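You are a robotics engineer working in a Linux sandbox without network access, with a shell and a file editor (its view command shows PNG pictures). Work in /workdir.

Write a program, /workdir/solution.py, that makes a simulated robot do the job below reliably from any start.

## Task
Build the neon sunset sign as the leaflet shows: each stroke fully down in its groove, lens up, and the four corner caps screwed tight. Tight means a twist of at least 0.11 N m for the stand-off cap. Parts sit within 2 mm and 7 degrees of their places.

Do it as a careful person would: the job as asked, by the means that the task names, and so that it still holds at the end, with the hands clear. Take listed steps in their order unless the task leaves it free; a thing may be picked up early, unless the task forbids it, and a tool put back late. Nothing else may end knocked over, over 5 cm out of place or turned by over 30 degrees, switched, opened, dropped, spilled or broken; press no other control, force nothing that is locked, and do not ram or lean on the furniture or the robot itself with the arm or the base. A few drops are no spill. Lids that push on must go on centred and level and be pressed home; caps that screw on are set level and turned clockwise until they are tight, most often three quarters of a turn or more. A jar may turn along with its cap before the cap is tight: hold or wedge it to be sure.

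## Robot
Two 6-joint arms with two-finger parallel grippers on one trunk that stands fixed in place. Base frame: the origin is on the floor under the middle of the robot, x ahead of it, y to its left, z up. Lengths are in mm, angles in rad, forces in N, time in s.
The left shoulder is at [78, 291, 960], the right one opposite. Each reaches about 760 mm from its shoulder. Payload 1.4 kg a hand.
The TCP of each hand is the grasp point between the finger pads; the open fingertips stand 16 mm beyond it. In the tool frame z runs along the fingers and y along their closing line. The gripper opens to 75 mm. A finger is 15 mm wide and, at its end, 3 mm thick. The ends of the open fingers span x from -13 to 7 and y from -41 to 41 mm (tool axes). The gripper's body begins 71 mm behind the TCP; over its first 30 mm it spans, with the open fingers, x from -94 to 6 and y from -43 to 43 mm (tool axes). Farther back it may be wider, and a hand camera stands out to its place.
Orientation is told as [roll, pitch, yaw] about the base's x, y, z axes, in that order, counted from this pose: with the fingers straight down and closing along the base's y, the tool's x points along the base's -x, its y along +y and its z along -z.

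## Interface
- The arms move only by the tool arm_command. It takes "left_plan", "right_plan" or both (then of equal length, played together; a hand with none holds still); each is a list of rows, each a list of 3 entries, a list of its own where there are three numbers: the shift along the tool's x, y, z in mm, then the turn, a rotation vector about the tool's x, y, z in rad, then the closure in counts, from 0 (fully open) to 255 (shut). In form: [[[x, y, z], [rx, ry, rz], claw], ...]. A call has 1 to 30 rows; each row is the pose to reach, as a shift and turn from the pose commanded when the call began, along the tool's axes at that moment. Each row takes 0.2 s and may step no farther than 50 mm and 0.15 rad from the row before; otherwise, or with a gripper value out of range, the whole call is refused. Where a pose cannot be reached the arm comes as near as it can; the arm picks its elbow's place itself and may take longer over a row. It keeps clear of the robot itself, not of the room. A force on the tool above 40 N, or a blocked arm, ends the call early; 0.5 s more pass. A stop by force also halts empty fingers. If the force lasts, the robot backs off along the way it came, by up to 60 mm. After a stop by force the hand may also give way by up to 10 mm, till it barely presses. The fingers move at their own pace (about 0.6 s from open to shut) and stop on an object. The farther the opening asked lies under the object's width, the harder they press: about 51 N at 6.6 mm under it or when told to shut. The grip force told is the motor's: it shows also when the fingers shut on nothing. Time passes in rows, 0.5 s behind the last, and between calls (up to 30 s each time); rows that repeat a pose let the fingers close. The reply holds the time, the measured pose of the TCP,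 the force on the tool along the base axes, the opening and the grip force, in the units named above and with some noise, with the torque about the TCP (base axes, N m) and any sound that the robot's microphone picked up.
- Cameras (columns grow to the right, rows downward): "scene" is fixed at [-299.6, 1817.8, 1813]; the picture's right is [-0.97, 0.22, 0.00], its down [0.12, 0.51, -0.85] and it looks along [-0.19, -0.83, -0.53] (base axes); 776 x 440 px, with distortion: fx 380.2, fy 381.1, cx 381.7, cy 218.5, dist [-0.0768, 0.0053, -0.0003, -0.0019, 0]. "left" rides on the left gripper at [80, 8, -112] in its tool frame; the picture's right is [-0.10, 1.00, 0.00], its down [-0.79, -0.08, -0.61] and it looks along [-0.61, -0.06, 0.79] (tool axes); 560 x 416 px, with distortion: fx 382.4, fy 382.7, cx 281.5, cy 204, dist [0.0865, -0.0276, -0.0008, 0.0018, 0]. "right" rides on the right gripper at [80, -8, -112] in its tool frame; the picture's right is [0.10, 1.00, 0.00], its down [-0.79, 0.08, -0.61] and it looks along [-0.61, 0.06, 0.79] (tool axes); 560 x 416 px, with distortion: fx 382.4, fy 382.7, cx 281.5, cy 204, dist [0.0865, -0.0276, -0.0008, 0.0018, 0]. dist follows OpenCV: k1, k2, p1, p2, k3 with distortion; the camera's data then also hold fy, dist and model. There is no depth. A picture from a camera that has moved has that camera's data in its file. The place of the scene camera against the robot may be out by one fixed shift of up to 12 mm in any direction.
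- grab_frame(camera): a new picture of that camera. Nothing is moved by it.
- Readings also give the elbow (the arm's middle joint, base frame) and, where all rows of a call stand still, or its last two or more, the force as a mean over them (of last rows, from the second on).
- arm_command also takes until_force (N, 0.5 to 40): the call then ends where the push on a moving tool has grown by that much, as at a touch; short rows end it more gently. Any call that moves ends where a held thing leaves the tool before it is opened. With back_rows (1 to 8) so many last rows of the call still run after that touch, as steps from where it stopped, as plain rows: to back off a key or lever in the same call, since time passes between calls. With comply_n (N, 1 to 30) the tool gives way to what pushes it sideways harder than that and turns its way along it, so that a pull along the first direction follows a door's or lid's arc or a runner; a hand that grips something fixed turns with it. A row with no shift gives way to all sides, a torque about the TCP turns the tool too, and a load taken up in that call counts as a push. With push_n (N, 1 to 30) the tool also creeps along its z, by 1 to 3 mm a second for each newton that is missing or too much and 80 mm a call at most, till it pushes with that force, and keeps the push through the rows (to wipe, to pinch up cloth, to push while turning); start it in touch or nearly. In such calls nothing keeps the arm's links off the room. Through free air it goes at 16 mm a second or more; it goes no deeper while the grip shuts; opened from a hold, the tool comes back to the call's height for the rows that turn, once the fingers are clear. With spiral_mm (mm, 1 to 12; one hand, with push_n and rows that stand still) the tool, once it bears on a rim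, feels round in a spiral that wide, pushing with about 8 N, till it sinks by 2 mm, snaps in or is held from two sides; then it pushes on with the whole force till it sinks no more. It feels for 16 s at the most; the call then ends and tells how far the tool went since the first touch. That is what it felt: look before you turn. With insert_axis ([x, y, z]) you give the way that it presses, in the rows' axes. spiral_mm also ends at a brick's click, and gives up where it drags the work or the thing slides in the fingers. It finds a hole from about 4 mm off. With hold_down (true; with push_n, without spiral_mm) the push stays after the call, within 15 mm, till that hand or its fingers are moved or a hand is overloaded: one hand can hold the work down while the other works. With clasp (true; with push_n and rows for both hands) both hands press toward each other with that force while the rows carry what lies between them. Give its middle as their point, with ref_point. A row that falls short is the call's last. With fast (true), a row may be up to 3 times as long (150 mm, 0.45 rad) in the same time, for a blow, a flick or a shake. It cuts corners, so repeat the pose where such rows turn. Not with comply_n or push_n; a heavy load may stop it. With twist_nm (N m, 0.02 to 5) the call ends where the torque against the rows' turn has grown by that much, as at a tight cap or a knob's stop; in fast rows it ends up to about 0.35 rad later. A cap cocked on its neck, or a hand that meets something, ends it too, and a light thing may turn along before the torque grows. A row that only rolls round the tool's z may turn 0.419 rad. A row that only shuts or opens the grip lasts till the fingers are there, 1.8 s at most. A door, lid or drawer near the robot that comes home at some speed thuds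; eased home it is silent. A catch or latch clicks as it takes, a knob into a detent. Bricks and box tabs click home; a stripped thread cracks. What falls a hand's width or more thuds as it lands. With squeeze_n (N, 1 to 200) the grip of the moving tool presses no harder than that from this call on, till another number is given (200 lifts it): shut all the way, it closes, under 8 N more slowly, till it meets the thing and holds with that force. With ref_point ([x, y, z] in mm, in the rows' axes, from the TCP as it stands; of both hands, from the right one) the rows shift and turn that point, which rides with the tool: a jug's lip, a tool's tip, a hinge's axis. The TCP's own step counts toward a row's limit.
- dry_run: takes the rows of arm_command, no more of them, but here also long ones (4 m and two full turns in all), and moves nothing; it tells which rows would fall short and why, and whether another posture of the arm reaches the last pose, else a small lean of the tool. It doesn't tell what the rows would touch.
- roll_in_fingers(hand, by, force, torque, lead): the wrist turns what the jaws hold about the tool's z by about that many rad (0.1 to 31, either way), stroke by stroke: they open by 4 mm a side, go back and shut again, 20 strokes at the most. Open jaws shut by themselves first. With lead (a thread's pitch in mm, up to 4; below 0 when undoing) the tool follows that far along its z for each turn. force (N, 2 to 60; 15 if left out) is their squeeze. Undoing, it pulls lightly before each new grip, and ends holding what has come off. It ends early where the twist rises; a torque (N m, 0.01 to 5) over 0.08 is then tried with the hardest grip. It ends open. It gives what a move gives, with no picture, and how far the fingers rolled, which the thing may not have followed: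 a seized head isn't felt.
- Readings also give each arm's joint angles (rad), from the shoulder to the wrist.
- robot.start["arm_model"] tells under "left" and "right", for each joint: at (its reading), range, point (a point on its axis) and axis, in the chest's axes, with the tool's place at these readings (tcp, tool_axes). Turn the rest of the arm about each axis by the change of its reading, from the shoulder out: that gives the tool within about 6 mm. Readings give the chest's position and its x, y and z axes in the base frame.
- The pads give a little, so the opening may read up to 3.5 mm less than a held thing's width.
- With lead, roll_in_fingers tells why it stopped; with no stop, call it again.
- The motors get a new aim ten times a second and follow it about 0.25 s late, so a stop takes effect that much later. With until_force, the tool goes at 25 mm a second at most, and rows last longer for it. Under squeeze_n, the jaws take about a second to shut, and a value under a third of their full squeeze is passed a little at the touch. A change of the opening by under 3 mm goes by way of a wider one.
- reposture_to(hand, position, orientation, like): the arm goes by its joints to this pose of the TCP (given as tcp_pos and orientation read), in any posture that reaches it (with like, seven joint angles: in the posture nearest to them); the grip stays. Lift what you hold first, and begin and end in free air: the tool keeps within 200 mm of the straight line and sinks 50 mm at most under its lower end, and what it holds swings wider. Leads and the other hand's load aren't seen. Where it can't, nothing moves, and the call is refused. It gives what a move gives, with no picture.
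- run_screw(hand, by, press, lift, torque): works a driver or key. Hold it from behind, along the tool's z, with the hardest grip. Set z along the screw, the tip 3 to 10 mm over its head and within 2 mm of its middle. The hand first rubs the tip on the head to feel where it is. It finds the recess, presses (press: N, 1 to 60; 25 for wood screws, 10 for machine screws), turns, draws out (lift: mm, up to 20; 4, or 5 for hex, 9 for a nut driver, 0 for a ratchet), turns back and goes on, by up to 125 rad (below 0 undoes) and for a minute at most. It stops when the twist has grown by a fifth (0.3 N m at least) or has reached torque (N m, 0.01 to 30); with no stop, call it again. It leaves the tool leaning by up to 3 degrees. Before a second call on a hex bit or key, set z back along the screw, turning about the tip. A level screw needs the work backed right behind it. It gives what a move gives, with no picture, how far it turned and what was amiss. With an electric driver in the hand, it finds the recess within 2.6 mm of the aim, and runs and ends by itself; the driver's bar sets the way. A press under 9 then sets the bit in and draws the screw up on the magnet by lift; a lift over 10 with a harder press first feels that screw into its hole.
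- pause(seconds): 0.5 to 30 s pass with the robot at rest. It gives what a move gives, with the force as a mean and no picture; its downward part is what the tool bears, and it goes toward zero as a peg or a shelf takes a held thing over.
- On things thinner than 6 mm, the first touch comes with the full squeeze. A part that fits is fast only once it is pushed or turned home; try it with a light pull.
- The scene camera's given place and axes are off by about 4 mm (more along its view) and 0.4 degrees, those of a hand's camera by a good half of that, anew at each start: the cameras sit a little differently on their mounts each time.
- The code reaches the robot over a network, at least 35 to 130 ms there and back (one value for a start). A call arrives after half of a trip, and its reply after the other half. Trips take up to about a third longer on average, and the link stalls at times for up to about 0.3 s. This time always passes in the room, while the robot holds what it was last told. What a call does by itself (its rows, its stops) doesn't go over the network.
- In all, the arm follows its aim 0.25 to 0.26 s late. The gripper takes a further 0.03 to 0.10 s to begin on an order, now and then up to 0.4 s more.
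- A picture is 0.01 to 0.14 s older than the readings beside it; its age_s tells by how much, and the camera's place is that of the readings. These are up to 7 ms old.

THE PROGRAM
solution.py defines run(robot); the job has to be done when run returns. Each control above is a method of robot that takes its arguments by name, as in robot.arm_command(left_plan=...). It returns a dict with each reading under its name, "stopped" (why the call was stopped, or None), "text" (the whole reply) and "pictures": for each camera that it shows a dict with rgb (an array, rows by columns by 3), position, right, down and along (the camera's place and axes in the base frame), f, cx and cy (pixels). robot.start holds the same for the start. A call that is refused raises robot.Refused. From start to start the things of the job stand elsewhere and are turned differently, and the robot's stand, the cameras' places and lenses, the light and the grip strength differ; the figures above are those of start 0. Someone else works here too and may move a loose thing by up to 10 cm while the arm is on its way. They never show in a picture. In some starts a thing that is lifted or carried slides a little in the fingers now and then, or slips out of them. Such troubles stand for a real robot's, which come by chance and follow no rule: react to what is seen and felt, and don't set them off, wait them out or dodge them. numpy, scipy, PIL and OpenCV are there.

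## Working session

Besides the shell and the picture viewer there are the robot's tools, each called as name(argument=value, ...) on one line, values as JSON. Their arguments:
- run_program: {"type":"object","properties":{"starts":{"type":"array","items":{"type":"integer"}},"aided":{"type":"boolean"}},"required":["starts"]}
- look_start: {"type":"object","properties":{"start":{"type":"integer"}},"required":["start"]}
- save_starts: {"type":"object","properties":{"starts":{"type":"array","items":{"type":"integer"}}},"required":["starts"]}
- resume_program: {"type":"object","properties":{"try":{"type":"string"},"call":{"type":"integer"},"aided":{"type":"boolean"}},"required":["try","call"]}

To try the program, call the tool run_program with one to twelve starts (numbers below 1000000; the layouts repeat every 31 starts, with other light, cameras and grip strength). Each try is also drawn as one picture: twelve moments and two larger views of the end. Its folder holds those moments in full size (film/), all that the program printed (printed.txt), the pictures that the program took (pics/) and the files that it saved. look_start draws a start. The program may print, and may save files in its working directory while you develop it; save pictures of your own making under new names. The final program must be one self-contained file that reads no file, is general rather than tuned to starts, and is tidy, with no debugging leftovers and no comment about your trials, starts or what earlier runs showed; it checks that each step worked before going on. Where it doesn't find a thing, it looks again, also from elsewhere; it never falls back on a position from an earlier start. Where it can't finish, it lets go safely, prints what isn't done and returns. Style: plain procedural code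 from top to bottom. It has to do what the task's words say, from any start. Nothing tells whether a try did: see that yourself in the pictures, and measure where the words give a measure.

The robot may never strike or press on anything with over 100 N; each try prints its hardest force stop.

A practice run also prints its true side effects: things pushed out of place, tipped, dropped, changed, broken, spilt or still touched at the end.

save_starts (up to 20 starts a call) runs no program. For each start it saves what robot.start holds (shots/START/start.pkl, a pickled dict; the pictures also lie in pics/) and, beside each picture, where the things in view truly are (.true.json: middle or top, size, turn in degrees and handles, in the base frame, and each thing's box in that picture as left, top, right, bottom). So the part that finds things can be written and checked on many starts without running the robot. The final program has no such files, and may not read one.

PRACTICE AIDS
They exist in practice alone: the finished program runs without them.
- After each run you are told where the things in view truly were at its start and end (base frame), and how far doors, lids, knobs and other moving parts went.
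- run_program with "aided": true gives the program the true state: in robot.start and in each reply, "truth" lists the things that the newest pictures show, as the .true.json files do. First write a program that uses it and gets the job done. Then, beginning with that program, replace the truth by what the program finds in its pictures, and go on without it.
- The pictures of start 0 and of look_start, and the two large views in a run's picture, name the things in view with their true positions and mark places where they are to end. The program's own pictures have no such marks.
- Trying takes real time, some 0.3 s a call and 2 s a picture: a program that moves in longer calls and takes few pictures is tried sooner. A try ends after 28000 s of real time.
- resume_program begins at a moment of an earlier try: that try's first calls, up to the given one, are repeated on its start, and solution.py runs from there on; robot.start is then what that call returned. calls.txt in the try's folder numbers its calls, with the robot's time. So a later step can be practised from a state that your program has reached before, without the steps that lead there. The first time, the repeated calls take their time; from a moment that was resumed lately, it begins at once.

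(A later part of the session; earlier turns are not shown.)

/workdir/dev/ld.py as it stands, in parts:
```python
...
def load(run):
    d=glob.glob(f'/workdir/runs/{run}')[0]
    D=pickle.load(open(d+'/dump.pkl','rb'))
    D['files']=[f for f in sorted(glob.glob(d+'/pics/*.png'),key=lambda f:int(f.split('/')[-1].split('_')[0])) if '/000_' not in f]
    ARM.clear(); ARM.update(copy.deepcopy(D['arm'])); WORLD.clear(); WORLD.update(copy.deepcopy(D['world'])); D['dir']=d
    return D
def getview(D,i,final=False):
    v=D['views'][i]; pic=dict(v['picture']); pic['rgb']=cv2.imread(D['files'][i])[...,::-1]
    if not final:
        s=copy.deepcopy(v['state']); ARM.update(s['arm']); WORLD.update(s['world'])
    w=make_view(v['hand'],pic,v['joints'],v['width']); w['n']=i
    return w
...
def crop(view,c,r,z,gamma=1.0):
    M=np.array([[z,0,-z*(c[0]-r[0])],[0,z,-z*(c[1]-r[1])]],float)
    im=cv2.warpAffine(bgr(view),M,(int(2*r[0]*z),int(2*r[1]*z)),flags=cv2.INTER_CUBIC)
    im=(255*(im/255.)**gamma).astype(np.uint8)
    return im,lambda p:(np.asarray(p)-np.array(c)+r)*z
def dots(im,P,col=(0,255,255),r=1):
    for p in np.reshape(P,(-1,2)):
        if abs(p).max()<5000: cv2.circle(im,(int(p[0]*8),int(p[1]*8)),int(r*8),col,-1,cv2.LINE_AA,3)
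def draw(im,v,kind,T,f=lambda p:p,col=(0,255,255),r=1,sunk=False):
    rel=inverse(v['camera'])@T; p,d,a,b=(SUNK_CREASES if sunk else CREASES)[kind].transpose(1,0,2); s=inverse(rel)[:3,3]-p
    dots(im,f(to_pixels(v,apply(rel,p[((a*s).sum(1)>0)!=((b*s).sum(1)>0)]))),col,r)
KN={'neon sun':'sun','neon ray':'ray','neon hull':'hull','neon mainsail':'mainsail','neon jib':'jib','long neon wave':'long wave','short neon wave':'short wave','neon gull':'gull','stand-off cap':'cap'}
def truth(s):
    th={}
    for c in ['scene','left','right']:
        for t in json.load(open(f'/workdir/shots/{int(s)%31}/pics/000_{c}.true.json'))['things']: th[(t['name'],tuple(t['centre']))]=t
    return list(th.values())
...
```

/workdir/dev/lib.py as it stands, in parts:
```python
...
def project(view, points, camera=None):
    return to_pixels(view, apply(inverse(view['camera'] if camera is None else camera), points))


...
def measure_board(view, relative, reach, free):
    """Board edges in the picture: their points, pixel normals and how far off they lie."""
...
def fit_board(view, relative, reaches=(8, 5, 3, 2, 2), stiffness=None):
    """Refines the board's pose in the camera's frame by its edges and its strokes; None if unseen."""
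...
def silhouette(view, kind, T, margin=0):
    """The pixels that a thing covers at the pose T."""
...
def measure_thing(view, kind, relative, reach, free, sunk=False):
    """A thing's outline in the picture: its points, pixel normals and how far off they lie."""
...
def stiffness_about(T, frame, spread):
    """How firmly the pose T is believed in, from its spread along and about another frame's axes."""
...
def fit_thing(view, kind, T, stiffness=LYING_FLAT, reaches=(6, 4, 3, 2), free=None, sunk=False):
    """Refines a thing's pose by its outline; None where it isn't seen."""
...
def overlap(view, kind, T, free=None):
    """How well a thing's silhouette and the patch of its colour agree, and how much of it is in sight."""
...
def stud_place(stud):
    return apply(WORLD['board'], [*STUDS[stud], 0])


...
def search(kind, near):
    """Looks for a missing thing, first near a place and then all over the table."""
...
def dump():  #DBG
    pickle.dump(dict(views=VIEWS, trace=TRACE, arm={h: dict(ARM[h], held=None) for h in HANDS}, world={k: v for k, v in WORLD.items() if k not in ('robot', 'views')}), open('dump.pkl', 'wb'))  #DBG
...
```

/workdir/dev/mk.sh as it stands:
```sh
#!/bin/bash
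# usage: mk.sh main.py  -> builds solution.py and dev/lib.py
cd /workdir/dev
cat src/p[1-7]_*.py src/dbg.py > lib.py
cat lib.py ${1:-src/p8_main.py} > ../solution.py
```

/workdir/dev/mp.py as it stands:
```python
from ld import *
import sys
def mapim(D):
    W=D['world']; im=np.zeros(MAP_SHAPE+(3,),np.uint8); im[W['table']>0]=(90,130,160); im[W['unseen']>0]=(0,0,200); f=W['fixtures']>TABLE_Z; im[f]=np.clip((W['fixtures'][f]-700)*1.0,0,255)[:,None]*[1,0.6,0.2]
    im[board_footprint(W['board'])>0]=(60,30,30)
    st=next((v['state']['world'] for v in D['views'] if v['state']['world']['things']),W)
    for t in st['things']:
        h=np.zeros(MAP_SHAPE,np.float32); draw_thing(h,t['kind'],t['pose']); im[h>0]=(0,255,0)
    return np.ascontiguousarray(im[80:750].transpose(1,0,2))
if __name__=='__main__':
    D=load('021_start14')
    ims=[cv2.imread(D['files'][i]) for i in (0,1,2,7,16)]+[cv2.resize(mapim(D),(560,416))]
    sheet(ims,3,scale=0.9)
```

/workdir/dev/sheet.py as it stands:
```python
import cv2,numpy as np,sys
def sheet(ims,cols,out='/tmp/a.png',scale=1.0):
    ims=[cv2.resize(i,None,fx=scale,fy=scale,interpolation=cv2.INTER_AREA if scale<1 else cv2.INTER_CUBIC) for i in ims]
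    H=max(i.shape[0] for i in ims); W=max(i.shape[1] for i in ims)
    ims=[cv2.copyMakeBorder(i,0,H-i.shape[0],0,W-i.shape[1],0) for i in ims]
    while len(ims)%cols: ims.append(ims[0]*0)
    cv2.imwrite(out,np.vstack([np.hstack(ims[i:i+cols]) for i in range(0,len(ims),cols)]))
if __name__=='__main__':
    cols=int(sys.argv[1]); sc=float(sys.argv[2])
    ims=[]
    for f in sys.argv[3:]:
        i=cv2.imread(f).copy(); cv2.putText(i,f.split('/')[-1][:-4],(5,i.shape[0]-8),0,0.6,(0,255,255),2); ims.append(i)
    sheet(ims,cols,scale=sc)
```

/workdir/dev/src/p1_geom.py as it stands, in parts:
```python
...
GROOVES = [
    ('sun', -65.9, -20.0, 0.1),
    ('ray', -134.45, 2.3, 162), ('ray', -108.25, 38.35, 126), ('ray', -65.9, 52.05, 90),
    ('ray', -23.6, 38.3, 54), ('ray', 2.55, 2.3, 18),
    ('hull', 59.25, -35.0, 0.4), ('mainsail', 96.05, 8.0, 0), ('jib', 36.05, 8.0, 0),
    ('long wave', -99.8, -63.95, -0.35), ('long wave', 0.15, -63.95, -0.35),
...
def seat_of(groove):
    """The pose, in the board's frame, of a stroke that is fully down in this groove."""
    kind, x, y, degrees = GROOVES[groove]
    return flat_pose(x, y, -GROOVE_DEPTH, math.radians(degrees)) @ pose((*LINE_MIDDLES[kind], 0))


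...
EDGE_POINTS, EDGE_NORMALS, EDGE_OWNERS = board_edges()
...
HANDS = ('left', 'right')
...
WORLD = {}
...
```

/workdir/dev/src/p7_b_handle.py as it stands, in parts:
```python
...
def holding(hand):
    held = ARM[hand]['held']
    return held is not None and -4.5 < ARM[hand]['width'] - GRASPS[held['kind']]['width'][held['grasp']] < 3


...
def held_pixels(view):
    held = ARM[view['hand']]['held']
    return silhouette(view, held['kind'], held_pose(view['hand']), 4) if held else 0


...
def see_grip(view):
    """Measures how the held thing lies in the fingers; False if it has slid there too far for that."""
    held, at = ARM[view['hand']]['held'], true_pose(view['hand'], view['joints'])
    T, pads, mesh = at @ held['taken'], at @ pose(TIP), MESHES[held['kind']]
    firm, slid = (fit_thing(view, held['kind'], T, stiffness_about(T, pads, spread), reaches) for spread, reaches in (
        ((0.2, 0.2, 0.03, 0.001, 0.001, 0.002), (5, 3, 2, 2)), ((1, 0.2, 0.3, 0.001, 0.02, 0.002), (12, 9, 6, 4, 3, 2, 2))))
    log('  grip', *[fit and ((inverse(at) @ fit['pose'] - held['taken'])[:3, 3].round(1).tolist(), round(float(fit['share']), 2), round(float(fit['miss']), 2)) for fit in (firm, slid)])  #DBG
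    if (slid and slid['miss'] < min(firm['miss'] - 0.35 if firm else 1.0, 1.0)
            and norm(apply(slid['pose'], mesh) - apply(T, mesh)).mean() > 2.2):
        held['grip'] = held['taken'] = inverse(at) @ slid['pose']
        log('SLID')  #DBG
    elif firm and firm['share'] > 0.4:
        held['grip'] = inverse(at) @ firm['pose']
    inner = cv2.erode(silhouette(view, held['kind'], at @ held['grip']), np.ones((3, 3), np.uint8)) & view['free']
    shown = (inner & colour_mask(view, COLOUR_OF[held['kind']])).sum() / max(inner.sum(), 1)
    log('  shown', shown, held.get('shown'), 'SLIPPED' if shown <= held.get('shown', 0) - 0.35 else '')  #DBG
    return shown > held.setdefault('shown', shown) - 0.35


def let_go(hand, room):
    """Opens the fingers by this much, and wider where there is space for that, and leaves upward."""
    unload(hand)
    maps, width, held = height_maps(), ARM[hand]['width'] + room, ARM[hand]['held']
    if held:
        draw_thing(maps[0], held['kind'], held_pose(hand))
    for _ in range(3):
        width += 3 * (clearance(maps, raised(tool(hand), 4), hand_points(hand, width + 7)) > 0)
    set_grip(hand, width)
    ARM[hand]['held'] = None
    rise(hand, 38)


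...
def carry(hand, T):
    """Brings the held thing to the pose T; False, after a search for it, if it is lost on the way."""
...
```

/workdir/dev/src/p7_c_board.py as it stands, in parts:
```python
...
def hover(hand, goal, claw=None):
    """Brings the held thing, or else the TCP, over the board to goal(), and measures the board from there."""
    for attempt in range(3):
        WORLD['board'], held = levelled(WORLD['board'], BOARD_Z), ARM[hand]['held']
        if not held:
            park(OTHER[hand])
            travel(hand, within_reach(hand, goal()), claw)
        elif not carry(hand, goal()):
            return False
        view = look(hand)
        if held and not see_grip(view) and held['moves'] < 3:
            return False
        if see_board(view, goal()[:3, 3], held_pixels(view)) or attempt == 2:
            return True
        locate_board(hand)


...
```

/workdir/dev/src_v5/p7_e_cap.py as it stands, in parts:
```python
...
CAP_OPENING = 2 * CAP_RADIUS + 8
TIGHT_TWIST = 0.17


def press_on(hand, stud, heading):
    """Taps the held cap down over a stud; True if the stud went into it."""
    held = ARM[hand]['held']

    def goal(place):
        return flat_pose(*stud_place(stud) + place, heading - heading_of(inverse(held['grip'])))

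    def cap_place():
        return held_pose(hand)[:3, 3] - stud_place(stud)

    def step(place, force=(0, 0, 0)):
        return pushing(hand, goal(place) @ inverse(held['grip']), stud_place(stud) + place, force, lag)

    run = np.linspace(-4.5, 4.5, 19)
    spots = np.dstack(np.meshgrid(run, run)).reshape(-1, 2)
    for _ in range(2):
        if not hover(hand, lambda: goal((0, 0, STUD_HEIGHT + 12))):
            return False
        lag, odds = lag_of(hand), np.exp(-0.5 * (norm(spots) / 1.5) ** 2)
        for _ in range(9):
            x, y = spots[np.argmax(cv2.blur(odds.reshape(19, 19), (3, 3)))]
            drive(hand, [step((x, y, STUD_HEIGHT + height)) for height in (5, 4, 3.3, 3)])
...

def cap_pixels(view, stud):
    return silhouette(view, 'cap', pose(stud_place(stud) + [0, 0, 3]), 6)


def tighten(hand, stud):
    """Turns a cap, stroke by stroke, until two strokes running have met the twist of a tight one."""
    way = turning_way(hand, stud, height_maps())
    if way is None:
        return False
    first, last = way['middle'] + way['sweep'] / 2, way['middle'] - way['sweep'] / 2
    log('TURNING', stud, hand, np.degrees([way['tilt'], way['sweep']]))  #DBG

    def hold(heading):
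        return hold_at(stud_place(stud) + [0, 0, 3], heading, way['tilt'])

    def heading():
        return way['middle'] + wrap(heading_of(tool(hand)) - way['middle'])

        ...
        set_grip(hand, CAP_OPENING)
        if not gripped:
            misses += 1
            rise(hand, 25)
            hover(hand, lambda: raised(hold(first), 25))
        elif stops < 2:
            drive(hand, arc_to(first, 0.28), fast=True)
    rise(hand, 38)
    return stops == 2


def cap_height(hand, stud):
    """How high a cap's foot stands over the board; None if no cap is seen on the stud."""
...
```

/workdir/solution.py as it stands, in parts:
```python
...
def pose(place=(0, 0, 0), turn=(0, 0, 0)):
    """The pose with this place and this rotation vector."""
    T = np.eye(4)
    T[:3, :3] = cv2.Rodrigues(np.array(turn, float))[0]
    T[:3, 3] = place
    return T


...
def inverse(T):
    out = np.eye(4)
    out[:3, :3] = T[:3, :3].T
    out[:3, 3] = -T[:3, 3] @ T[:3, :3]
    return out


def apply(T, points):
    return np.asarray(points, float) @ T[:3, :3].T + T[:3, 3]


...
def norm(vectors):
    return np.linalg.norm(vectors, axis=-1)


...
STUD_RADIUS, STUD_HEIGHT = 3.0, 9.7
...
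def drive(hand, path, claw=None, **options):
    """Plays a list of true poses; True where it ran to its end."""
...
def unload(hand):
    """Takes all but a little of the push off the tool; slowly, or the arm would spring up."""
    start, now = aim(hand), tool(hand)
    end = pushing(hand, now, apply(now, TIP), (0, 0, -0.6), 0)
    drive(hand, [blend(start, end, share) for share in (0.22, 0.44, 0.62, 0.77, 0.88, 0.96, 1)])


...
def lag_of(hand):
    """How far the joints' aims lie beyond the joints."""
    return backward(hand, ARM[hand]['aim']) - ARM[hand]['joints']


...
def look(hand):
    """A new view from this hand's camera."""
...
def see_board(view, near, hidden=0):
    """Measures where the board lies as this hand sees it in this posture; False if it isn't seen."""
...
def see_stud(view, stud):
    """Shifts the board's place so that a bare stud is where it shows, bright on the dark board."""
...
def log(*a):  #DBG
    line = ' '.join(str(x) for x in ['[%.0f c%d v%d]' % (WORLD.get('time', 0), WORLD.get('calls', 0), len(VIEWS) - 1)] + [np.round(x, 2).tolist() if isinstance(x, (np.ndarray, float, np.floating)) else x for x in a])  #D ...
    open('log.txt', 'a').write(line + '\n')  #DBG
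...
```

View /tmp/a.png

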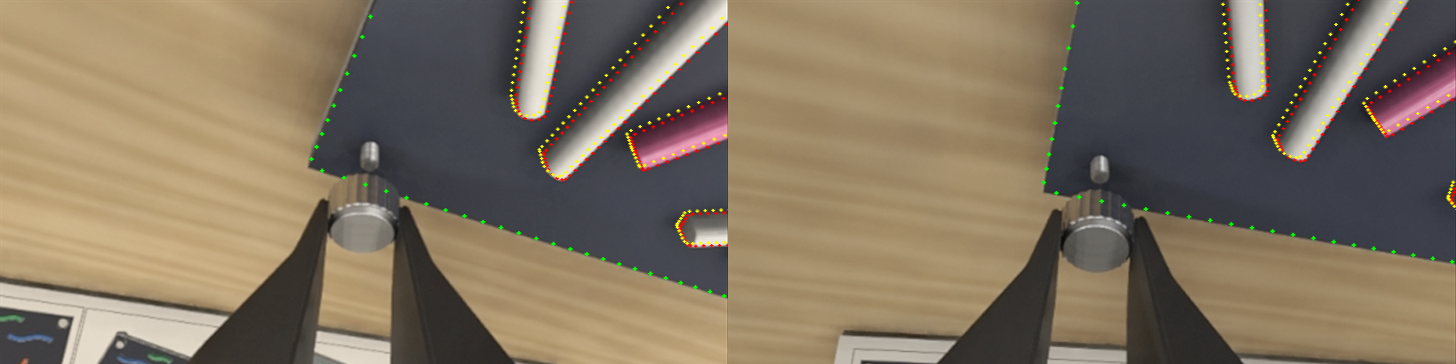

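```bash
cd /workdir/dev; python - <<'E'
p='src/p7_e_cap.py'; s=open(p).read()
a=s.index("    run = np.linspace(-4.5, 4.5, 19)"); b=s.index("def cap_pixels")
s=s[:a]+'''    def sinks_at(spot):
        drive(hand, [step((*spot, STUD_HEIGHT + 3 - 4 * share), (0, 0, -2 * share ** 2)) for share in (0.3, 0.6, 0.85, 1)])
        log('  C tap', cap_place())  #DBG
        middle, top = spot, max(cap_place()[2], STUD_HEIGHT - 1)
        # A cap that bears on the stud drifts off as it is rubbed round; each rub makes up for the last one's drift.
        for force in (1.6, 2.2, 2.8):
            if cap_place()[2] < top - 2.2 or norm(cap_place()[:2]) > 9:
                break
            drive(hand, [step((*middle, top - 1), (force * size * math.cos(turn), force * size * math.sin(turn), -2))
                         for size, turn in zip(RUB, np.arange(len(RUB)) * math.pi / 3)])
            log('  C rub', middle, cap_place())  #DBG
            middle = middle + np.clip(spot - cap_place()[:2], -5, 5)
        return cap_place()[2] < top - 2.2

    ahead = pose(turn=(0, 0, heading))
    for _ in range(2):
        view = hover(hand, lambda: goal(apply(ahead, (8, 0, STUD_HEIGHT + 13))))
        if not view:
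            return False
        see_stud(view, stud)
        lag = lag_of(hand)
        for spot in apply(ahead, CAP_TAPS)[:, :2]:
            drive(hand, [step((*spot, STUD_HEIGHT + height)) for height in (10, 7, 5, 4, 3.3, 3)])
            log('  C near', spot, cap_place())  #DBG
            lag = lag_of(hand)
            if sinks_at(spot):
                x, y, _ = cap_place()
                drive(hand, [step((x, y, 3), (*force, -3)) for force in ((1.5, 0), (0, 1.5), (-1.5, 0), (0, -1.5), (0, 0))])
                log('  C final', cap_place())  #DBG
                if 1.0 < cap_place()[2] < STUD_HEIGHT - 2.8 and norm(cap_place()[:2]) < 6:
                    return holding(hand)
                break
            drive(hand, [step((*spot, STUD_HEIGHT + height)) for height in (0, 3, 7)])
        log('NOT ON')  #DBG
        unload(hand)
    return False


'''+s[b:]
s=s.replace('''TIGHT_TWIST = 0.17
''','''TIGHT_TWIST = 0.17
# Where a cap comes down on its stud, along the tool's heading and across it, and the sizes of a rub's steps.
CAP_TAPS = [(0, 0, 0), (-2.5, 0, 0), (2.5, 0, 0), (0, 2.5, 0), (0, -2.5, 0)]
RUB = (0.4, 0.6, 0.8, 1, 1, 1, 1, 1, 1, 0.85, 0.7, 0.55, 0.4, 0.2, 0)
''').replace('"""Taps the held cap down over a stud; True if the stud went into it."""','"""Sets the held cap down on a stud and rubs it round there; True if the stud went into it."""')
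s=s.replace('''    """Turns a cap, stroke by stroke, until two strokes running have met the twist of a tight one."""''','''    """Turns a cap until two strokes running have met the twist of a tight one: whether they did, and the angle."""''')
s=s.replace('''    if way is None:
        return False
    first''','''    if way is None:
        return False, 0.0
    first''').replace("    return stops == 2\n","    return stops == 2, total\n")
s=s.replace('''        for _ in range(3):
            tight, height = tighten(hand, stud), cap_height(hand, stud)
            if tight and (height is None or height < 1.6):
''','''        total = 0.0
        for _ in range(3):
            (tight, angle), height = tighten(hand, stud), cap_height(hand, stud)
            total += angle
            if tight and (total > 6 * math.pi or height is None or height < 1.6):
''')
open(p,'w').write(s)
p='src/p7_c_board.py'; s=open(p).read()
s=s.replace('''    """Brings the held thing, or else the TCP, over the board to goal(), and measures the board from there."""''','''    """Brings the held thing, or else the TCP, to goal() and measures the board; the view, or None after a slip."""''')
s=s.replace('''        elif not carry(hand, goal()):
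            return False
        view = look(hand)
        if held and not see_grip(view) and held['moves'] < 3:
            return False
        if see_board(view, goal()[:3, 3], held_pixels(view)) or attempt == 2:
            return True
''','''        elif not carry(hand, goal()):
            return None
        view = look(hand)
        if held and not see_grip(view) and held['moves'] < 3:
            return None
        if see_board(view, goal()[:3, 3], held_pixels(view)) or attempt == 2:
            return view
''')
open(p,'w').write(s)
p='src/p7_b_handle.py'; s=open(p).read()
s=s.replace('''        log('SLID')  #DBG
    elif firm''','''        log('SLID')  #DBG
    elif slid and held['kind'] == 'cap' and slid['miss'] < min(firm['miss'] if firm else 1.0, 1.0):
        held['grip'] = inverse(at) @ slid['pose']
    elif firm''')
open(p,'w').write(s)
E
./mk.sh; python undef.py ../solution.py; grep -E "TURN |STUD|cap height|locate|  board" ../runs/020_start8/log.txt | sed -n '/STUD 3/,/STUD 0/p' | cut -c1-150 | tail -42
```

```text
unused local radius in round_mesh
unused local angles in round_mesh
unused local width in finger_points
unused local side in finger_points
unused local z in finger_points
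unused local thick in finger_points
unused local normals in edge_jacobian
unused local base in edge_jacobian
unused local k in genexpr
unused local a in hue_table
unused local b in hue_table
unused local outward in stroke_creases
unused local corner in stroke_creases
unused local face in stroke_creases
unused local information in fit_thing
unused local view in ray_fit
unused local kind in ray_fit
unused local T in ray_fit
unused local stiffness in ray_fit
unused local yaws in ray_fit
unused local line in flat_guesses
unused local count in patches
unused local place in lambda
unused local start in unload
unused local end in unload
unused local height in rise
unused local start in settle
unused local spacing in box_points
unused local thick in sections
unused local back in travel
unused local lift in travel
unused local turning in fallen_table
unused local rest in leads_of
unused local yaws in free_places
unused local kind in plan_for
unused local maps in plan_for
unused local kind in known
unused local thing in forget
unused local wanted in take_in
unused local aside in search
unused local goal in put_down
unused local lag in put_down
unused local kind in any_grasp
unused local grasps in set_aside
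unused local maps in move_away
unused local outward in raking_ways
unused local hooks in raking_ways
unused local awkward in raking_ways
unused local lag in rake
unused local lag in pull_board
unused local finish in fetch
unused local view in tell_sides
unused local hand in lambda
unused local maps in lambda
unused local step in press_in
unused local x in press_in
unused local wider in press_in
unused local finish in give_back
unused local maps in give_back
unused local x in press_on
unused local y in press_on
unused local force in sinks_at
unused local plans in trace
unused local turn in too_far
unused globals ['SUNK_PROFILE', '_', 'camera_mount', 'grasp_table', 'leads_of', 'off_seat', 'run', 'stroke_creases', 'time']
[1176 c684 v183] STUD 3
[1194 c697 v187]   board [2.2, 0.93, -1.19] [-0.12, 0.13, -0.1] 62 0.6
[1203 c703 v188]   board [-0.46, 2.27, -1.32] [-0.17, 0.15, 0.08] 62 0.72
[1278 c746 v193]   board [0.17, 0.08, -1.53] [-0.17, 0.13, 0.16] 65 0.71
[1332 c776 v194]   board [0.06, -1.36, -1.19] [-0.12, 0.05, -0.2] 71 0.7
[1360 c795 v199]   board [-0.78, 0.98, -1.55] [-0.2, 0.14, -0.07] 68 0.75
[1414 c825 v200]   board [0.41, -1.72, -1.23] [-0.07, 0.09, -0.03] 68 0.66
[1444 c847 v205]   board [-1.22, 0.25, -1.74] [-0.17, 0.18, -0.2] 68 0.71
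[1497 c877 v206]   board [0.05, 0.9, -1.41] [-0.16, 0.17, 0.05] 67 0.69
[1530 c896 v207]   board [1.19, -0.75, -0.11] [0.06, 0.01, -0.07] 81 0.73
[1530 c896 v207]   cap height True (np.float64(1.2), np.float64(0.42)) ('neon mainsail', [472.0, -164.0, 774.0], -92.0, 0, [766.0, 781.0])
[1533 c898 v208]   board [-2.39, -0.82, 1.71] [-0.02, 0.19, -0.02] 57 0.72
[1533 c898 v208]   cap height True (np.float64(4.1), np.float64(0.72)) ('neon mainsail', [472.0, -164.0, 774.0], -92.0, 0, [766.0, 781.0])
[1537 c900 v209]   board [-1.1, 1.93, 0.51] [-0.0, -0.14, 0.37] 89 0.37
[1540 c902 v210]   locate (428, 0.91, [438.6, -43.3, 770.9], -91.4, 0.2) [([433.0, -43.0], -92.0)]
[1544 c904 v211]   board [0.16, 1.75, 0.43] [-0.0, -0.14, -0.02] 81 0.33
[1546 c906 v212]   locate (420, 0.9, [438.8, -43.3, 770.5], -91.4, 0.2) [([433.0, -43.0], -92.0)]
[1550 c908 v213]   board [0.05, 1.84, 0.67] [-0.02, -0.15, 0.1] 95 0.39
[1560 c911 v213] TURN True 148.68 0.0 [-0.83, -0.01, 0.92] 22.0 32.8
[1573 c916 v213] TURN True 148.72 148.68 [-0.15, 0.23, -0.1] 22.3 29.8
[1586 c921 v213] TURN True 148.74 297.41 [-0.4, 0.84, 2.82] 22.0 30.0
[1590 c924 v214]   board [-2.44, 2.83, 0.28] [-0.02, -0.05, -0.55] 30 0.29
[1602 c928 v214] TURN True 148.51 446.15 [0.22, 0.14, -2.04] 21.9 29.3
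[1614 c933 v214] TURN True 147.87 594.66 [1.22, -1.13, 2.56] 22.0 30.6
[1627 c938 v214] TURN True 148.13 742.53 [1.3, -2.62, -0.65] 21.7 30.7
[1630 c941 v215]   board [-3.1, 3.04, 0.48] [-0.04, -0.06, -0.35] 26 0.25
[1641 c945 v215] TURN True 148.46 890.66 [-0.83, -0.47, -3.36] 21.4 30.2
[1655 c950 v215] TURN True 148.48 1039.12 [-0.02, -0.27, 2.12] 21.8 30.5
[1668 c955 v215] TURN True 148.62 1187.6 [0.13, -0.84, -1.13] 21.7 32.3
[1673 c958 v216]   board [-3.35, 2.7, 0.31] [-0.03, -0.07, -0.6] 36 0.33
[1684 c962 v216] TURN False 105.4 1336.22 [0.02, 0.16, -1.77] 21.6 29.9
[1692 c968 v216] TURN False 16.49 1441.62 [0.05, -0.28, 0.71] 21.6 28.4
[1695 c971 v217]   board [-0.36, 0.54, 1.72] [-0.04, -0.04, -0.17] 121 0.5
[1695 c971 v217]   cap height False (np.float64(0.9), np.float64(0.9)) ('neon mainsail', [472.0, -164.0, 774.0], -92.0, 0, [766.0, 781.0])
[1698 c975 v218]   board [-0.49, 0.5, 1.17] [-0.04, -0.1, -0.26] 171 0.6
[1698 c975 v218]   cap height True (np.float64(-1.5), np.float64(0.52)) ('neon mainsail', [472.0, -164.0, 774.0], -92.0, 0, [766.0, 781.0])
[1698 c975 v218] STUD 0
```

```bash
cd /workdir/dev; cat > t.py <<'E'
from ld import *
ims=[]
for run,i in (('020_start8',213),('020_start8',215)):
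    D=load(run); v=getview(D,i); about=pose((*stud_place(3)[:2],770)); b=WORLD['board']
    fit=fit_board(v,inverse(v['camera'])@b,stiffness=stiffness_about(b,about,(3,3,1,.004,.004,.02))); WORLD['board']=v['camera']@fit['relative']; print(fit['share'],fit['hits'])
    im,f=crop(v,(280,160),(280,160),1.3,0.8)
    for g in WORLD['filled']:
        draw(im,v,GROOVES[g][0],WORLD['board']@seat_of(g),f,(0,255,255),sunk=True)
        e=measure_thing(v,GROOVES[g][0],fit['relative']@seat_of(g),3,v['free'],True)
        if e: print(g,GROOVES[g][0],len(e[0]),e[3],(abs(e[2])<1.5).sum(),np.median(e[2]).round(1) if len(e[0]) else '')
    dots(im,f(project(v,apply(WORLD['board'],np.c_[EDGE_POINTS[EDGE_OWNERS<0],np.zeros(160)]))),(0,255,0),1.5)
    e=measure_board(v,fit['relative'],3,v['free']); print('rim',len(e[0]),e[3],e[2].round(1))
    ims.append(im)
sheet(ims,2,scale=1)
E
python t.py
```

```text
0.3670103092783505 89
6 hull 65 113 56 -0.4
7 mainsail 57 124 38 -1.0
8 jib 19 22 13 -0.8
10 long wave 30 45 30 -0.2
11 long wave 15 42 15 0.4
13 short wave 10 30 10 0.2
15 gull 16 59 7 -1.0
rim 3 27 [2.1 2.5 2. ]
0.24644549763033174 26
6 hull 38 83 31 -0.4
7 mainsail 34 95 10 -1.8
8 jib 10 10 6 -0.8
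11 long wave 0 11 0 
rim 0 9 []
```

View /tmp/a.png

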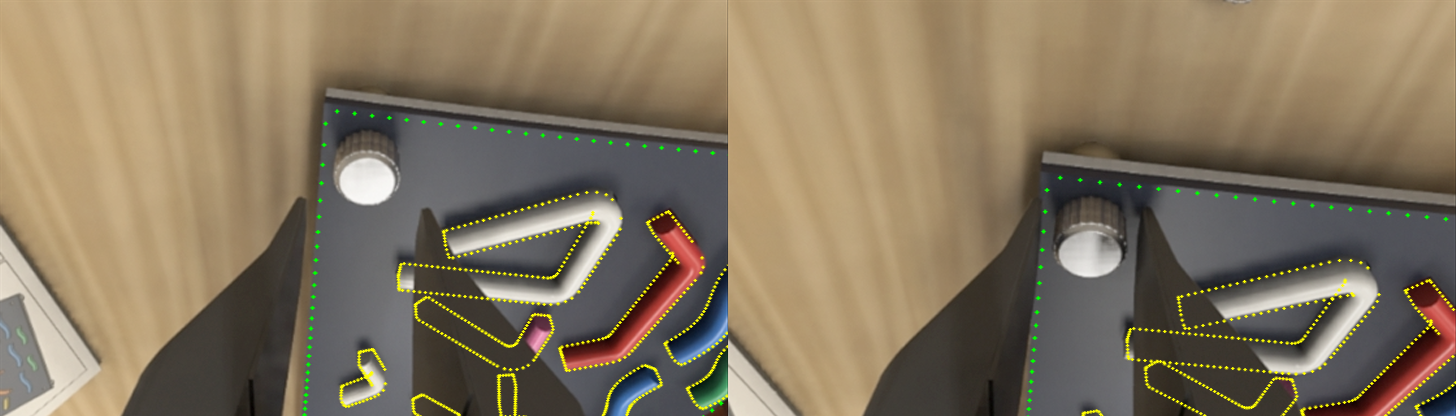

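```bash
cd /workdir/dev; cat > t.py <<'E'
from ld import *
print([t for t in truth(8) if 'board' in t['name']][0])
res={}
for run in ('020_start8','020_start17','020_start23','020_start19'):
    D=load(run); L=open(D['dir']+'/log.txt').read().split('\n')
    idx=sorted({int(re.search(r' v(\d+)\]',l).group(1)) for l in L if '  offset' in l})
    for i in idx:
        v=getview(D,i)
        if not 3<len(WORLD['filled'])<14: continue
        # board from empty grooves and rim alone
        filled=set(WORLD['filled']); cur=[int(l.split('offset')[1].split()[0]) for l in L if '  offset' in l and ' v%d]'%i in l][0]
        free=v['free'].copy()
        for g in filled|{cur}: free[silhouette(v,GROOVES[g][0],WORLD['board']@seat_of(g),9)>0]=0
        WORLD['filled']=set()
        fit=fit_board(dict(v,free=free),inverse(v['camera'])@WORLD['board'],stiffness=stiffness_about(WORLD['board'],WORLD['board'],(4,4,3,.01,.01,.02)))
        if not fit or fit['hits']<130 or fit['share']<.7: continue
        B=v['camera']@fit['relative']
        for g in filled|{cur}:
            k=GROOVES[g][0]; T=B@seat_of(g)
            if overlap(v,k,T)[1]<.95 or norm((T-v['camera'])[:3,3])>230: continue
            f=fit_thing(v,k,T,np.diag(1/np.square([5,5,.02,.001,.001,.2])),(8,5,3,2),sunk=True)
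            if f and f['share']>.5:
                d=(inverse(B)@f['pose'])[:2,3]-seat_of(g)[:2,3]; e=(inverse(B)@v['camera'])[:3,3]; sl=(seat_of(g)[:2,3]-e[:2])/e[2]
                res.setdefault(k,[]).append(np.r_[d,sl,f['share'],g])
for k,r in res.items():
    r=np.array(r); A=np.zeros((2*len(r),3)); A[::2,0]=1; A[1::2,1]=1; A[:,2]=r[:,2:4].ravel()
    x=np.linalg.lstsq(A,r[:,:2].ravel(),rcond=None)[0]; print(k,len(r),'dx,dy,dz',x.round(2),'res',(A@x-r[:,:2].ravel()).std().round(2),'share',r[:,4].mean().round(2),'mean',r[:,:2].mean(0).round(2),'slope',r[:,2:4].mean(0).round(2))
E
python t.py
```

```text
{'name': 'grooved backboard', 'centre': [530.0, -160.0, 760.0], 'size': [340.0, 240.0, 40.0], 'yaw': -90.0, 'tilt': 0, 'foot_top_z': [740.0, 780.0], 'box': [159, 79, 500, 284]}
sun 7 dx,dy,dz [0.37 0.27 0.61] res 0.17 share 0.82 mean [0.15 0.29] slope [-0.37  0.03]
ray 9 dx,dy,dz [ 0.19 -0.01  0.62] res 0.21 share 0.96 mean [ 0.07 -0.03] slope [-0.2  -0.04]
hull 7 dx,dy,dz [-0.14 -0.07  0.68] res 0.23 share 0.83 mean [-0.11 -0.11] slope [ 0.04 -0.07]
long wave 14 dx,dy,dz [-0.02 -0.01  0.75] res 0.21 share 0.69 mean [-0.15 -0.23] slope [-0.18 -0.31]
mainsail 6 dx,dy,dz [-0.04 -0.29  0.91] res 0.3 share 0.73 mean [ 0.13 -0.69] slope [ 0.19 -0.44]
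jib 2 dx,dy,dz [0.11 5.19 7.11] res 0.03 share 0.77 mean [ 0.15 -0.29] slope [ 0.01 -0.77]
```

```bash
cd /workdir/dev; python - <<'E'
import pickle,numpy as np
L=pickle.load(open('layouts.pkl','rb')); T=pickle.load(open('truths.pkl','rb'))
print(sorted(L)); print({k:type(v) for k,v in L[14].items()}); print({s:len(L[s]['things']) for s in sorted(L)})
print([(t['kind'],t['pose'][:2,3].round().tolist()) if isinstance(t,dict) else t for t in L[14]['things']])
print([(t['name'],t['centre'][:2],t['yaw']) for t in T[14]])
E
tail -3 ../runs/023_start14/log.txt | cut -c1-900; cat s_main.py
```

```text
[0, 1, 2, 3, 4, 5, 6, 7, 8, 9, 10, 11, 12, 13, 14, 15, 16, 17, 18, 19, 20, 21, 22, 23, 24, 25, 26, 27, 28, 29, 30]
{'board': <class 'numpy.ndarray'>, 'things': <class 'list'>, 'fixtures': <class 'numpy.ndarray'>, 'table': <class 'numpy.ndarray'>, 'unseen': <class 'numpy.ndarray'>, 'errors': <class 'dict'>, 'run': <class 'str'>}
{0: 21, 1: 20, 2: 22, 3: 20, 4: 20, 5: 20, 6: 20, 7: 20, 8: 20, 9: 20, 10: 20, 11: 20, 12: 21, 13: 20, 14: 13, 15: 20, 16: 20, 17: 21, 18: 19, 19: 20, 20: 20, 21: 21, 22: 20, 23: 20, 24: 20, 25: 20, 26: 19, 27: 20, 28: 20, 29: 20, 30: 20}
[('ray', array([[-8.41024623e-01, -5.40996843e-01,  0.00000000e+00,
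         4.14059278e+02],
       [ 5.40996843e-01, -8.41024623e-01,  0.00000000e+00,
        -1.48006990e+02],
       [ 0.00000000e+00,  0.00000000e+00,  1.00000000e+00,
         7.40000000e+02],
       [ 0.00000000e+00,  0.00000000e+00,  0.00000000e+00,
         1.00000000e+00]])), ('ray', array([[ 8.64699488e-01, -5.02289553e-01,  0.00000000e+00,
         3.03646628e+02],
       [ 5.02289553e-01,  8.64699488e-01,  0.00000000e+00,
        -1.27256535e+02],
       [ 0.00000000e+00,  0.00000000e+00,  1.00000000e+00,
         7.40000000e+02],
       [ 0.00000000e+00,  0.00000000e+00,  0.00000000e+00,
         1.00000000e+00]])), ('ray', array([[ 4.51501728e-01, -8.92270245e-01,  0.00000000e+00,
         3.52821396e+02],
       [ 8.92270245e-01,  4.51501728e-01,  0.00000000e+00,
         3.85006777e+02],
       [ 0.00000000e+00,  0.00000000e+00,  1.00000000e+00,
         7.40000000e+02],
       [ 0.00000000e+00,  0.00000000e+00,  0.00000000e+00,
         1.00000000e+00]])), ('sun', array([[ 9.85745128e-01,  1.68245481e-01,  0.00000000e+00,
         3.82532782e+02],
       [-1.68245481e-01,  9.85745128e-01,  0.00000000e+00,
         5.57883800e+02],
       [ 0.00000000e+00,  0.00000000e+00,  1.00000000e+00,
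         7.40000000e+02],
       [ 0.00000000e+00,  0.00000000e+00,  0.00000000e+00,
         1.00000000e+00]])), ('hull', array([[ 1.60521199e-01,  9.87032393e-01,  0.00000000e+00,
         4.67218774e+02],
       [-9.87032393e-01,  1.60521199e-01,  0.00000000e+00,
        -2.88091059e+02],
       [ 0.00000000e+00,  0.00000000e+00,  1.00000000e+00,
         7.40000000e+02],
       [ 0.00000000e+00,  0.00000000e+00,  0.00000000e+00,
         1.00000000e+00]])), ('gull', array([[-5.12128081e-01,  8.58909092e-01,  0.00000000e+00,
         5.02097926e+02],
       [-8.58909092e-01, -5.12128081e-01, -0.00000000e+00,
        -1.44871784e+02],
       [-0.00000000e+00,  0.00000000e+00,  1.00000000e+00,
         7.40000000e+02],
       [ 0.00000000e+00,  0.00000000e+00,  0.00000000e+00,
         1.00000000e+00]])), ('short wave', array([[ 9.86839647e-01, -1.61701918e-01,  0.00000000e+00,
         4.11469269e+02],
       [ 1.61701918e-01,  9.86839647e-01,  0.00000000e+00,
         3.80190826e+02],
       [ 0.00000000e+00,  0.00000000e+00,  1.00000000e+00,
         7.40000000e+02],
       [ 0.00000000e+00,  0.00000000e+00,  0.00000000e+00,
         1.00000000e+00]])), ('cap', array([[ 9.99999241e-01,  1.23226298e-03,  0.00000000e+00,
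         3.72480754e+02],
       [-1.23226298e-03,  9.99999241e-01,  0.00000000e+00,
        -1.91064673e+02],
       [ 0.00000000e+00,  0.00000000e+00,  1.00000000e+00,
         7.40000000e+02],
       [ 0.00000000e+00,  0.00000000e+00,  0.00000000e+00,
         1.00000000e+00]])), ('short wave', array([[-1.36738209e-01, -9.90607219e-01,  0.00000000e+00,
         1.98271786e+02],
       [ 9.90607219e-01, -1.36738209e-01,  0.00000000e+00,
        -5.60955723e+01],
       [ 0.00000000e+00,  0.00000000e+00,  1.00000000e+00,
         7.40000000e+02],
       [ 0.00000000e+00,  0.00000000e+00,  0.00000000e+00,
         1.00000000e+00]])), ('long wave', array([[-3.56285095e-01, -9.34377296e-01,  0.00000000e+00,
         5.25682923e+02],
       [ 9.34377296e-01, -3.56285095e-01,  0.00000000e+00,
         1.46774436e+02],
       [ 0.00000000e+00,  0.00000000e+00,  1.00000000e+00,
         7.40000000e+02],
       [ 0.00000000e+00,  0.00000000e+00,  0.00000000e+00,
         1.00000000e+00]])), ('mainsail', array([[-4.36873690e-01,  8.99522862e-01,  0.00000000e+00,
         6.58430353e+02],
       [-8.99522862e-01, -4.36873690e-01, -0.00000000e+00,
         3.89374583e+02],
       [-0.00000000e+00,  0.00000000e+00,  1.00000000e+00,
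         7.40000000e+02],
       [ 0.00000000e+00,  0.00000000e+00,  0.00000000e+00,
         1.00000000e+00]])), ('cap', array([[ 9.99999764e-01,  6.87160652e-04,  0.00000000e+00,
         5.82871315e+02],
       [-6.87160652e-04,  9.99999764e-01,  0.00000000e+00,
        -2.37019011e+01],
       [ 0.00000000e+00,  0.00000000e+00,  1.00000000e+00,
         7.40000000e+02],
       [ 0.00000000e+00,  0.00000000e+00,  0.00000000e+00,
         1.00000000e+00]])), ('long wave', array([[-6.79655572e-01, -7.33531392e-01,  0.00000000e+00,
         2.81800814e+02],
       [ 7.33531392e-01, -6.79655572e-01,  0.00000000e+00,
        -2.74263390e+02],
       [ 0.00000000e+00,  0.00000000e+00,  1.00000000e+00,
         7.40000000e+02],
       [ 0.00000000e+00,  0.00000000e+00,  0.00000000e+00,
         1.00000000e+00]]))]
[('grooved backboard', [369.0, 93.0], -90.0), ('neon sun', [404.0, 554.0], -11.0), ('neon ray', [372.0, 381.0], -117.0), ('neon ray', [192.0, 281.0], -10.0), ('neon ray', [421.0, -155.0], 146.0), ('neon ray', [311.0, -131.0], 29.0), ('neon hull', [471.0, -296.0], -82.0), ('neon mainsail', [671.0, 378.0], -118.0), ('long neon wave', [242.0, 408.0], -12.0), ('long neon wave', [538.0, 138.0], -71.0), ('short neon wave', [430.0, 375.0], -172.0), ('neon gull', [299.0, 349.0], 4.0), ('stand-off cap', [380.0, -197.0], 172.0), ('stand-off cap', [248.0, 305.0], -102.0), ('neon gull', [507.0, -151.0], -121.0), ('stand-off cap', [191.0, 129.0], -98.0), ('neon ray', [202.0, -310.0], 104.0), ('neon jib', [197.0, -154.0], -166.0), ('long neon wave', [285.0, -279.0], -49.0), ('short neon wave', [207.0, -59.0], 97.0), ('leaflet', [697.0, 22.0], -92.0), ('folded teal t-shirt', [372.0, 747.0], -89.0), ('folded teal t-shirt', [364.0, 739.0], -91.0), ('stand-off cap', [190.0, 28.0], 161.0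)]

def run(robot):
    begin(robot)
    try:
        survey()
    finally:
        dump()tail: cannot open '../runs/023_start14/log.txt' for reading: No such file or directory
```

```bash
cd /workdir/dev; ./mk.sh s_main.py; cp -r src src_v6
```

```text
(no output)
```

run_program(starts=[14,18,26,2], aided=true)

```text
start 14: the program ran to its end; ended at 114 s after 74 calls; force stops 0; side effects: none; picture: runs/024_start14/film.png
truly, at the start (base frame, mm): grooved backboard middle [369.0, 93.0, 760.0], turned -90.0 degrees; neon sun middle [404.0, 554.0, 748.0], turned -11.0 degrees; neon ray middle [372.0, 381.0, 748.0], turned -117.0 degrees; neon ray middle [421.0, -155.0, 748.0], turned 146.0 degrees; neon ray middle [311.0, -131.0, 748.0], turned 29.0 degrees; neon hull middle [471.0, -296.0, 748.0], turned -82.0 degrees; neon mainsail middle [671.0, 378.0, 748.0], turned -118.0 degrees; long neon wave middle [242.0, 408.0, 748.0], turned -12.0 degrees; long neon wave middle [538.0, 138.0, 748.0], turned -71.0 degrees; short neon wave middle [430.0, 375.0, 748.0], turned -172.0 degrees; neon gull middle [299.0, 349.0, 748.0], turned 4.0 degrees; stand-off cap middle [380.0, -197.0, 747.0], turned 172.0 degrees; leaflet middle [697.0, 22.0, 873.0], turned -92.0 degrees
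truly, at the end (base frame, mm): grooved backboard middle [369.0, 93.0, 760.0], turned -90.0 degrees; neon sun middle [404.0, 554.0, 748.0], turned -11.0 degrees; neon ray middle [372.0, 381.0, 748.0], turned -117.0 degrees; neon ray middle [421.0, -155.0, 748.0], turned 146.0 degrees; neon ray middle [311.0, -131.0, 748.0], turned 29.0 degrees; neon hull middle [471.0, -296.0, 748.0], turned -82.0 degrees; neon mainsail middle [671.0, 378.0, 748.0], turned -118.0 degrees; long neon wave middle [242.0, 408.0, 748.0], turned -12.0 degrees; long neon wave middle [285.0, -279.0, 748.0], turned -49.0 degrees; long neon wave middle [538.0, 138.0, 748.0], turned -71.0 degrees; short neon wave middle [430.0, 375.0, 748.0], turned -172.0 degrees; neon gull middle [507.0, -151.0, 748.0], turned -121.0 degrees; neon gull middle [299.0, 349.0, 748.0], turned 4.0 degrees; stand-off cap middle [380.0, -197.0, 747.0], turned 172.0 degrees; folded teal t-shirt middle [372.0, 747.0, 771.0], turned -89.0 degrees; folded teal t-shirt middle [364.0, 739.0, 750.0], turned -91.0 degrees

start 18: the program ran to its end; ended at 113 s after 74 calls; force stops 0; side effects: none; picture: runs/024_start18/film.png
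truly, at the start (base frame, mm): grooved backboard middle [424.0, -62.0, 760.0], turned -89.0 degrees; neon sun middle [411.0, 398.0, 748.0], turned -128.0 degrees; neon ray middle [323.0, 303.0, 748.0], turned -6.0 degrees; neon ray middle [315.0, 256.0, 748.0], turned 69.0 degrees; neon ray middle [423.0, -315.0, 748.0], turned -40.0 degrees; neon ray middle [267.0, -464.0, 748.0], turned -61.0 degrees; neon ray middle [427.0, -267.0, 748.0], turned 71.0 degrees; neon hull middle [498.0, -446.0, 748.0], turned -10.0 degrees; neon mainsail middle [555.0, 200.0, 748.0], turned -157.0 degrees; neon jib middle [351.0, -312.0, 748.0], turned 90.0 degrees; long neon wave middle [507.0, 312.0, 748.0], turned -130.0 degrees; long neon wave middle [273.0, -354.0, 748.0], turned 106.0 degrees; long neon wave middle [437.0, 170.0, 748.0], turned -28.0 degrees; short neon wave middle [364.0, -448.0, 748.0], turned -67.0 degrees; neon gull middle [599.0, -274.0, 748.0], turned 36.0 degrees; stand-off cap middle [239.0, -227.0, 747.0], turned 169.0 degrees
truly, at the end (base frame, mm): grooved backboard middle [424.0, -62.0, 760.0], turned -89.0 degrees; neon sun middle [411.0, 398.0, 748.0], turned -128.0 degrees; neon ray middle [323.0, 303.0, 748.0], turned -6.0 degrees; neon ray middle [423.0, -315.0, 748.0], turned -40.0 degrees; neon ray middle [267.0, -464.0, 748.0], turned -61.0 degrees; neon ray middle [427.0, -267.0, 748.0], turned 71.0 degrees; neon hull middle [498.0, -446.0, 748.0], turned -10.0 degrees; neon mainsail middle [555.0, 200.0, 748.0], turned -157.0 degrees; neon jib middle [351.0, -312.0, 748.0], turned 90.0 degrees; long neon wave middle [507.0, 312.0, 748.0], turned -130.0 degrees; long neon wave middle [273.0, -354.0, 748.0], turned 106.0 degrees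; long neon wave middle [437.0, 170.0, 748.0], turned -28.0 degrees; short neon wave middle [364.0, -448.0, 748.0], turned -67.0 degrees; neon gull middle [599.0, -274.0, 748.0], turned 36.0 degrees; stand-off cap middle [239.0, -227.0, 747.0], turned 169.0 degrees; stand-off cap middle [322.0, -360.0, 747.0], turned 1.0 degrees

start 26: the program ran to its end; ended at 110 s after 74 calls; force stops 0; side effects: none; picture: runs/024_start26/film.png
truly, at the start (base frame, mm): grooved backboard middle [529.0, 55.0, 760.0], turned -89.0 degrees; neon sun middle [773.0, 262.0, 748.0], turned -26.0 degrees; neon ray middle [545.0, 366.0, 748.0], turned 148.0 degrees; neon ray middle [591.0, 272.0, 748.0], turned 6.0 degrees; neon ray middle [323.0, -293.0, 748.0], turned 40.0 degrees; neon ray middle [670.0, -288.0, 748.0], turned -165.0 degrees; neon ray middle [685.0, 130.0, 748.0], turned 127.0 degrees; neon hull middle [666.0, -193.0, 748.0], turned -97.0 degrees; neon mainsail middle [680.0, 455.0, 748.0], turned 11.0 degrees; neon jib middle [591.0, -262.0, 748.0], turned 70.0 degrees; long neon wave middle [408.0, 425.0, 748.0], turned -100.0 degrees; long neon wave middle [351.0, -216.0, 748.0], turned 93.0 degrees; long neon wave middle [584.0, 479.0, 748.0], turned 81.0 degrees; short neon wave middle [563.0, -202.0, 748.0], turned 167.0 degrees; short neon wave middle [318.0, 355.0, 748.0], turned 105.0 degrees; neon gull middle [437.0, -215.0, 748.0], turned -7.0 degrees
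truly, at the end (base frame, mm): grooved backboard middle [529.0, 55.0, 760.0], turned -89.0 degrees; neon sun middle [773.0, 262.0, 748.0], turned -26.0 degrees; neon ray middle [545.0, 366.0, 748.0], turned 148.0 degrees; neon ray middle [591.0, 272.0, 748.0], turned 6.0 degrees; neon ray middle [323.0, -293.0, 748.0], turned 40.0 degrees; neon ray middle [670.0, -288.0, 748.0], turned -165.0 degrees; neon ray middle [685.0, 130.0, 748.0], turned 127.0 degrees; neon hull middle [666.0, -193.0, 748.0], turned -97.0 degrees; neon mainsail middle [680.0, 455.0, 748.0], turned 11.0 degrees; neon jib middle [591.0, -262.0, 748.0], turned 70.0 degrees; long neon wave middle [408.0, 425.0, 748.0], turned -100.0 degrees; long neon wave middle [351.0, -216.0, 748.0], turned 93.0 degrees; long neon wave middle [584.0, 479.0, 748.0], turned 81.0 degrees; short neon wave middle [563.0, -202.0, 748.0], turned 167.0 degrees; short neon wave middle [318.0, 355.0, 748.0], turned 105.0 degrees; neon gull middle [437.0, -215.0, 748.0], turned -7.0 degrees

start 2: the program ran to its end; ended at 108 s after 74 calls; force stops 0; side effects: none; picture: runs/024_start2/film.png
truly, at the start (base frame, mm): grooved backboard middle [480.0, -7.0, 760.0], turned -92.0 degrees; neon sun middle [314.0, 185.0, 748.0], turned -86.0 degrees; neon ray middle [435.0, 376.0, 748.0], turned 179.0 degrees; neon ray middle [232.0, 35.0, 748.0], turned 64.0 degrees; neon ray middle [539.0, -296.0, 748.0], turned 102.0 degrees; neon ray middle [353.0, -337.0, 748.0], turned 99.0 degrees; neon ray middle [686.0, -319.0, 748.0], turned -156.0 degrees; neon hull middle [558.0, -360.0, 748.0], turned 4.0 degrees; neon mainsail middle [581.0, 398.0, 748.0], turned -48.0 degrees; neon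 jib middle [276.0, -67.0, 748.0], turned -13.0 degrees; long neon wave middle [606.0, 289.0, 748.0], turned -169.0 degrees; long neon wave middle [446.0, -320.0, 748.0], turned 166.0 degrees; long neon wave middle [335.0, 424.0, 748.0], turned -41.0 degrees; short neon wave middle [361.0, -408.0, 748.0], turned 26.0 degrees; neon gull middle [308.0, -278.0, 748.0], turned 22.0 degrees; neon gull middle [577.0, 216.0, 748.0], turned -58.0 degrees
truly, at the end (base frame, mm): grooved backboard middle [480.0, -7.0, 760.0], turned -92.0 degrees; neon sun middle [314.0, 185.0, 748.0], turned -86.0 degrees; neon ray middle [435.0, 376.0, 748.0], turned 179.0 degrees; neon ray middle [539.0, -296.0, 748.0], turned 102.0 degrees; neon ray middle [353.0, -337.0, 748.0], turned 99.0 degrees; neon ray middle [686.0, -319.0, 748.0], turned -156.0 degrees; neon hull middle [558.0, -360.0, 748.0], turned 4.0 degrees; neon mainsail middle [581.0, 398.0, 748.0], turned -48.0 degrees; neon jib middle [276.0, -67.0, 748.0], turned -13.0 degrees; long neon wave middle [606.0, 289.0, 748.0], turned -169.0 degrees; long neon wave middle [446.0, -320.0, 748.0], turned 166.0 degrees; short neon wave middle [361.0, -408.0, 748.0], turned 26.0 degrees; neon gull middle [308.0, -278.0, 748.0], turned 22.0 degrees; neon gull middle [577.0, 216.0, 748.0], turned -58.0 degrees; stand-off cap middle [359.0, -225.0, 747.0], turned 151.0 degrees; stand-off cap middle [503.0, -234.0, 747.0], turned -106.0 degrees
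```

```bash
cd /workdir/dev; cat > upd.py <<'E'
from ld import *
import sys
L=pickle.load(open('layouts.pkl','rb')); T=pickle.load(open('truths.pkl','rb'))
for d in sorted(glob.glob('/workdir/runs/'+sys.argv[1])):
    s=int(d.split('start')[1])%31; D=load(d.split('/')[-1]); W=D['world']
    L[s]=dict(board=W['board'],things=[(t['kind'],t['pose']) for t in W['things']],fixtures=W['fixtures'],table=W['table'],unseen=W['unseen'],errors={h:D['arm'][h]['errors'] for h in HANDS},run=d)
    tr=[t for t in T[s] if t['name'] in KN]
    miss=[(t['name'],t['centre'][:2]) for t in tr if not any(k==KN[t['name']] and norm(p[:2,3]-t['centre'][:2])<32 for k,p in L[s]['things'])]
    extra=[(k,p[:2,3].round().tolist()) for k,p in L[s]['things'] if not any(k==KN[t['name']] and norm(p[:2,3]-t['centre'][:2])<32 for t in tr)]
    print(s,len(W['things']),len(tr),'miss',miss,'extra',extra,[len(D['arm'][h]['sights']) for h in HANDS])
pickle.dump(L,open('layouts.pkl','wb'))
E
python upd.py '024*'; grep -h -E "TEXT|STOPPED" ../runs/024*/log.txt | cut -c1-200 | head; cat > t.py <<'E'
from mp import *
D=load('024_start14')
ims=[cv2.imread(D['files'][i]) for i in (1,2,3,4,20)]+[cv2.resize(mapim(D),(560,416))]
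sheet(ims,3,scale=0.8)
E
python t.py
```

```text
14 20 20 miss [] extra [] [10, 10]
18 20 18 miss [] extra [('cap', [253.0, 176.0]), ('cap', [232.0, 98.0])] [10, 10]
2 20 20 miss [] extra [] [10, 10]
26 20 18 miss [('neon sun', [773.0, 262.0]), ('neon ray', [545.0, 366.0]), ('neon ray', [685.0, 130.0]), ('neon mainsail', [680.0, 455.0]), ('long neon wave', [584.0, 479.0])] extra [('ray', [703.0, 103.0]), ('ray', [572.0, 347.0]), ('cap', [404.0, -297.0]), ('cap', [323.0, -86.0]), ('sun', [793.0, 231.0]), ('long wave', [617.0, 457.0]), ('mainsail', [710.0, 432.0])] [9, 10]
```

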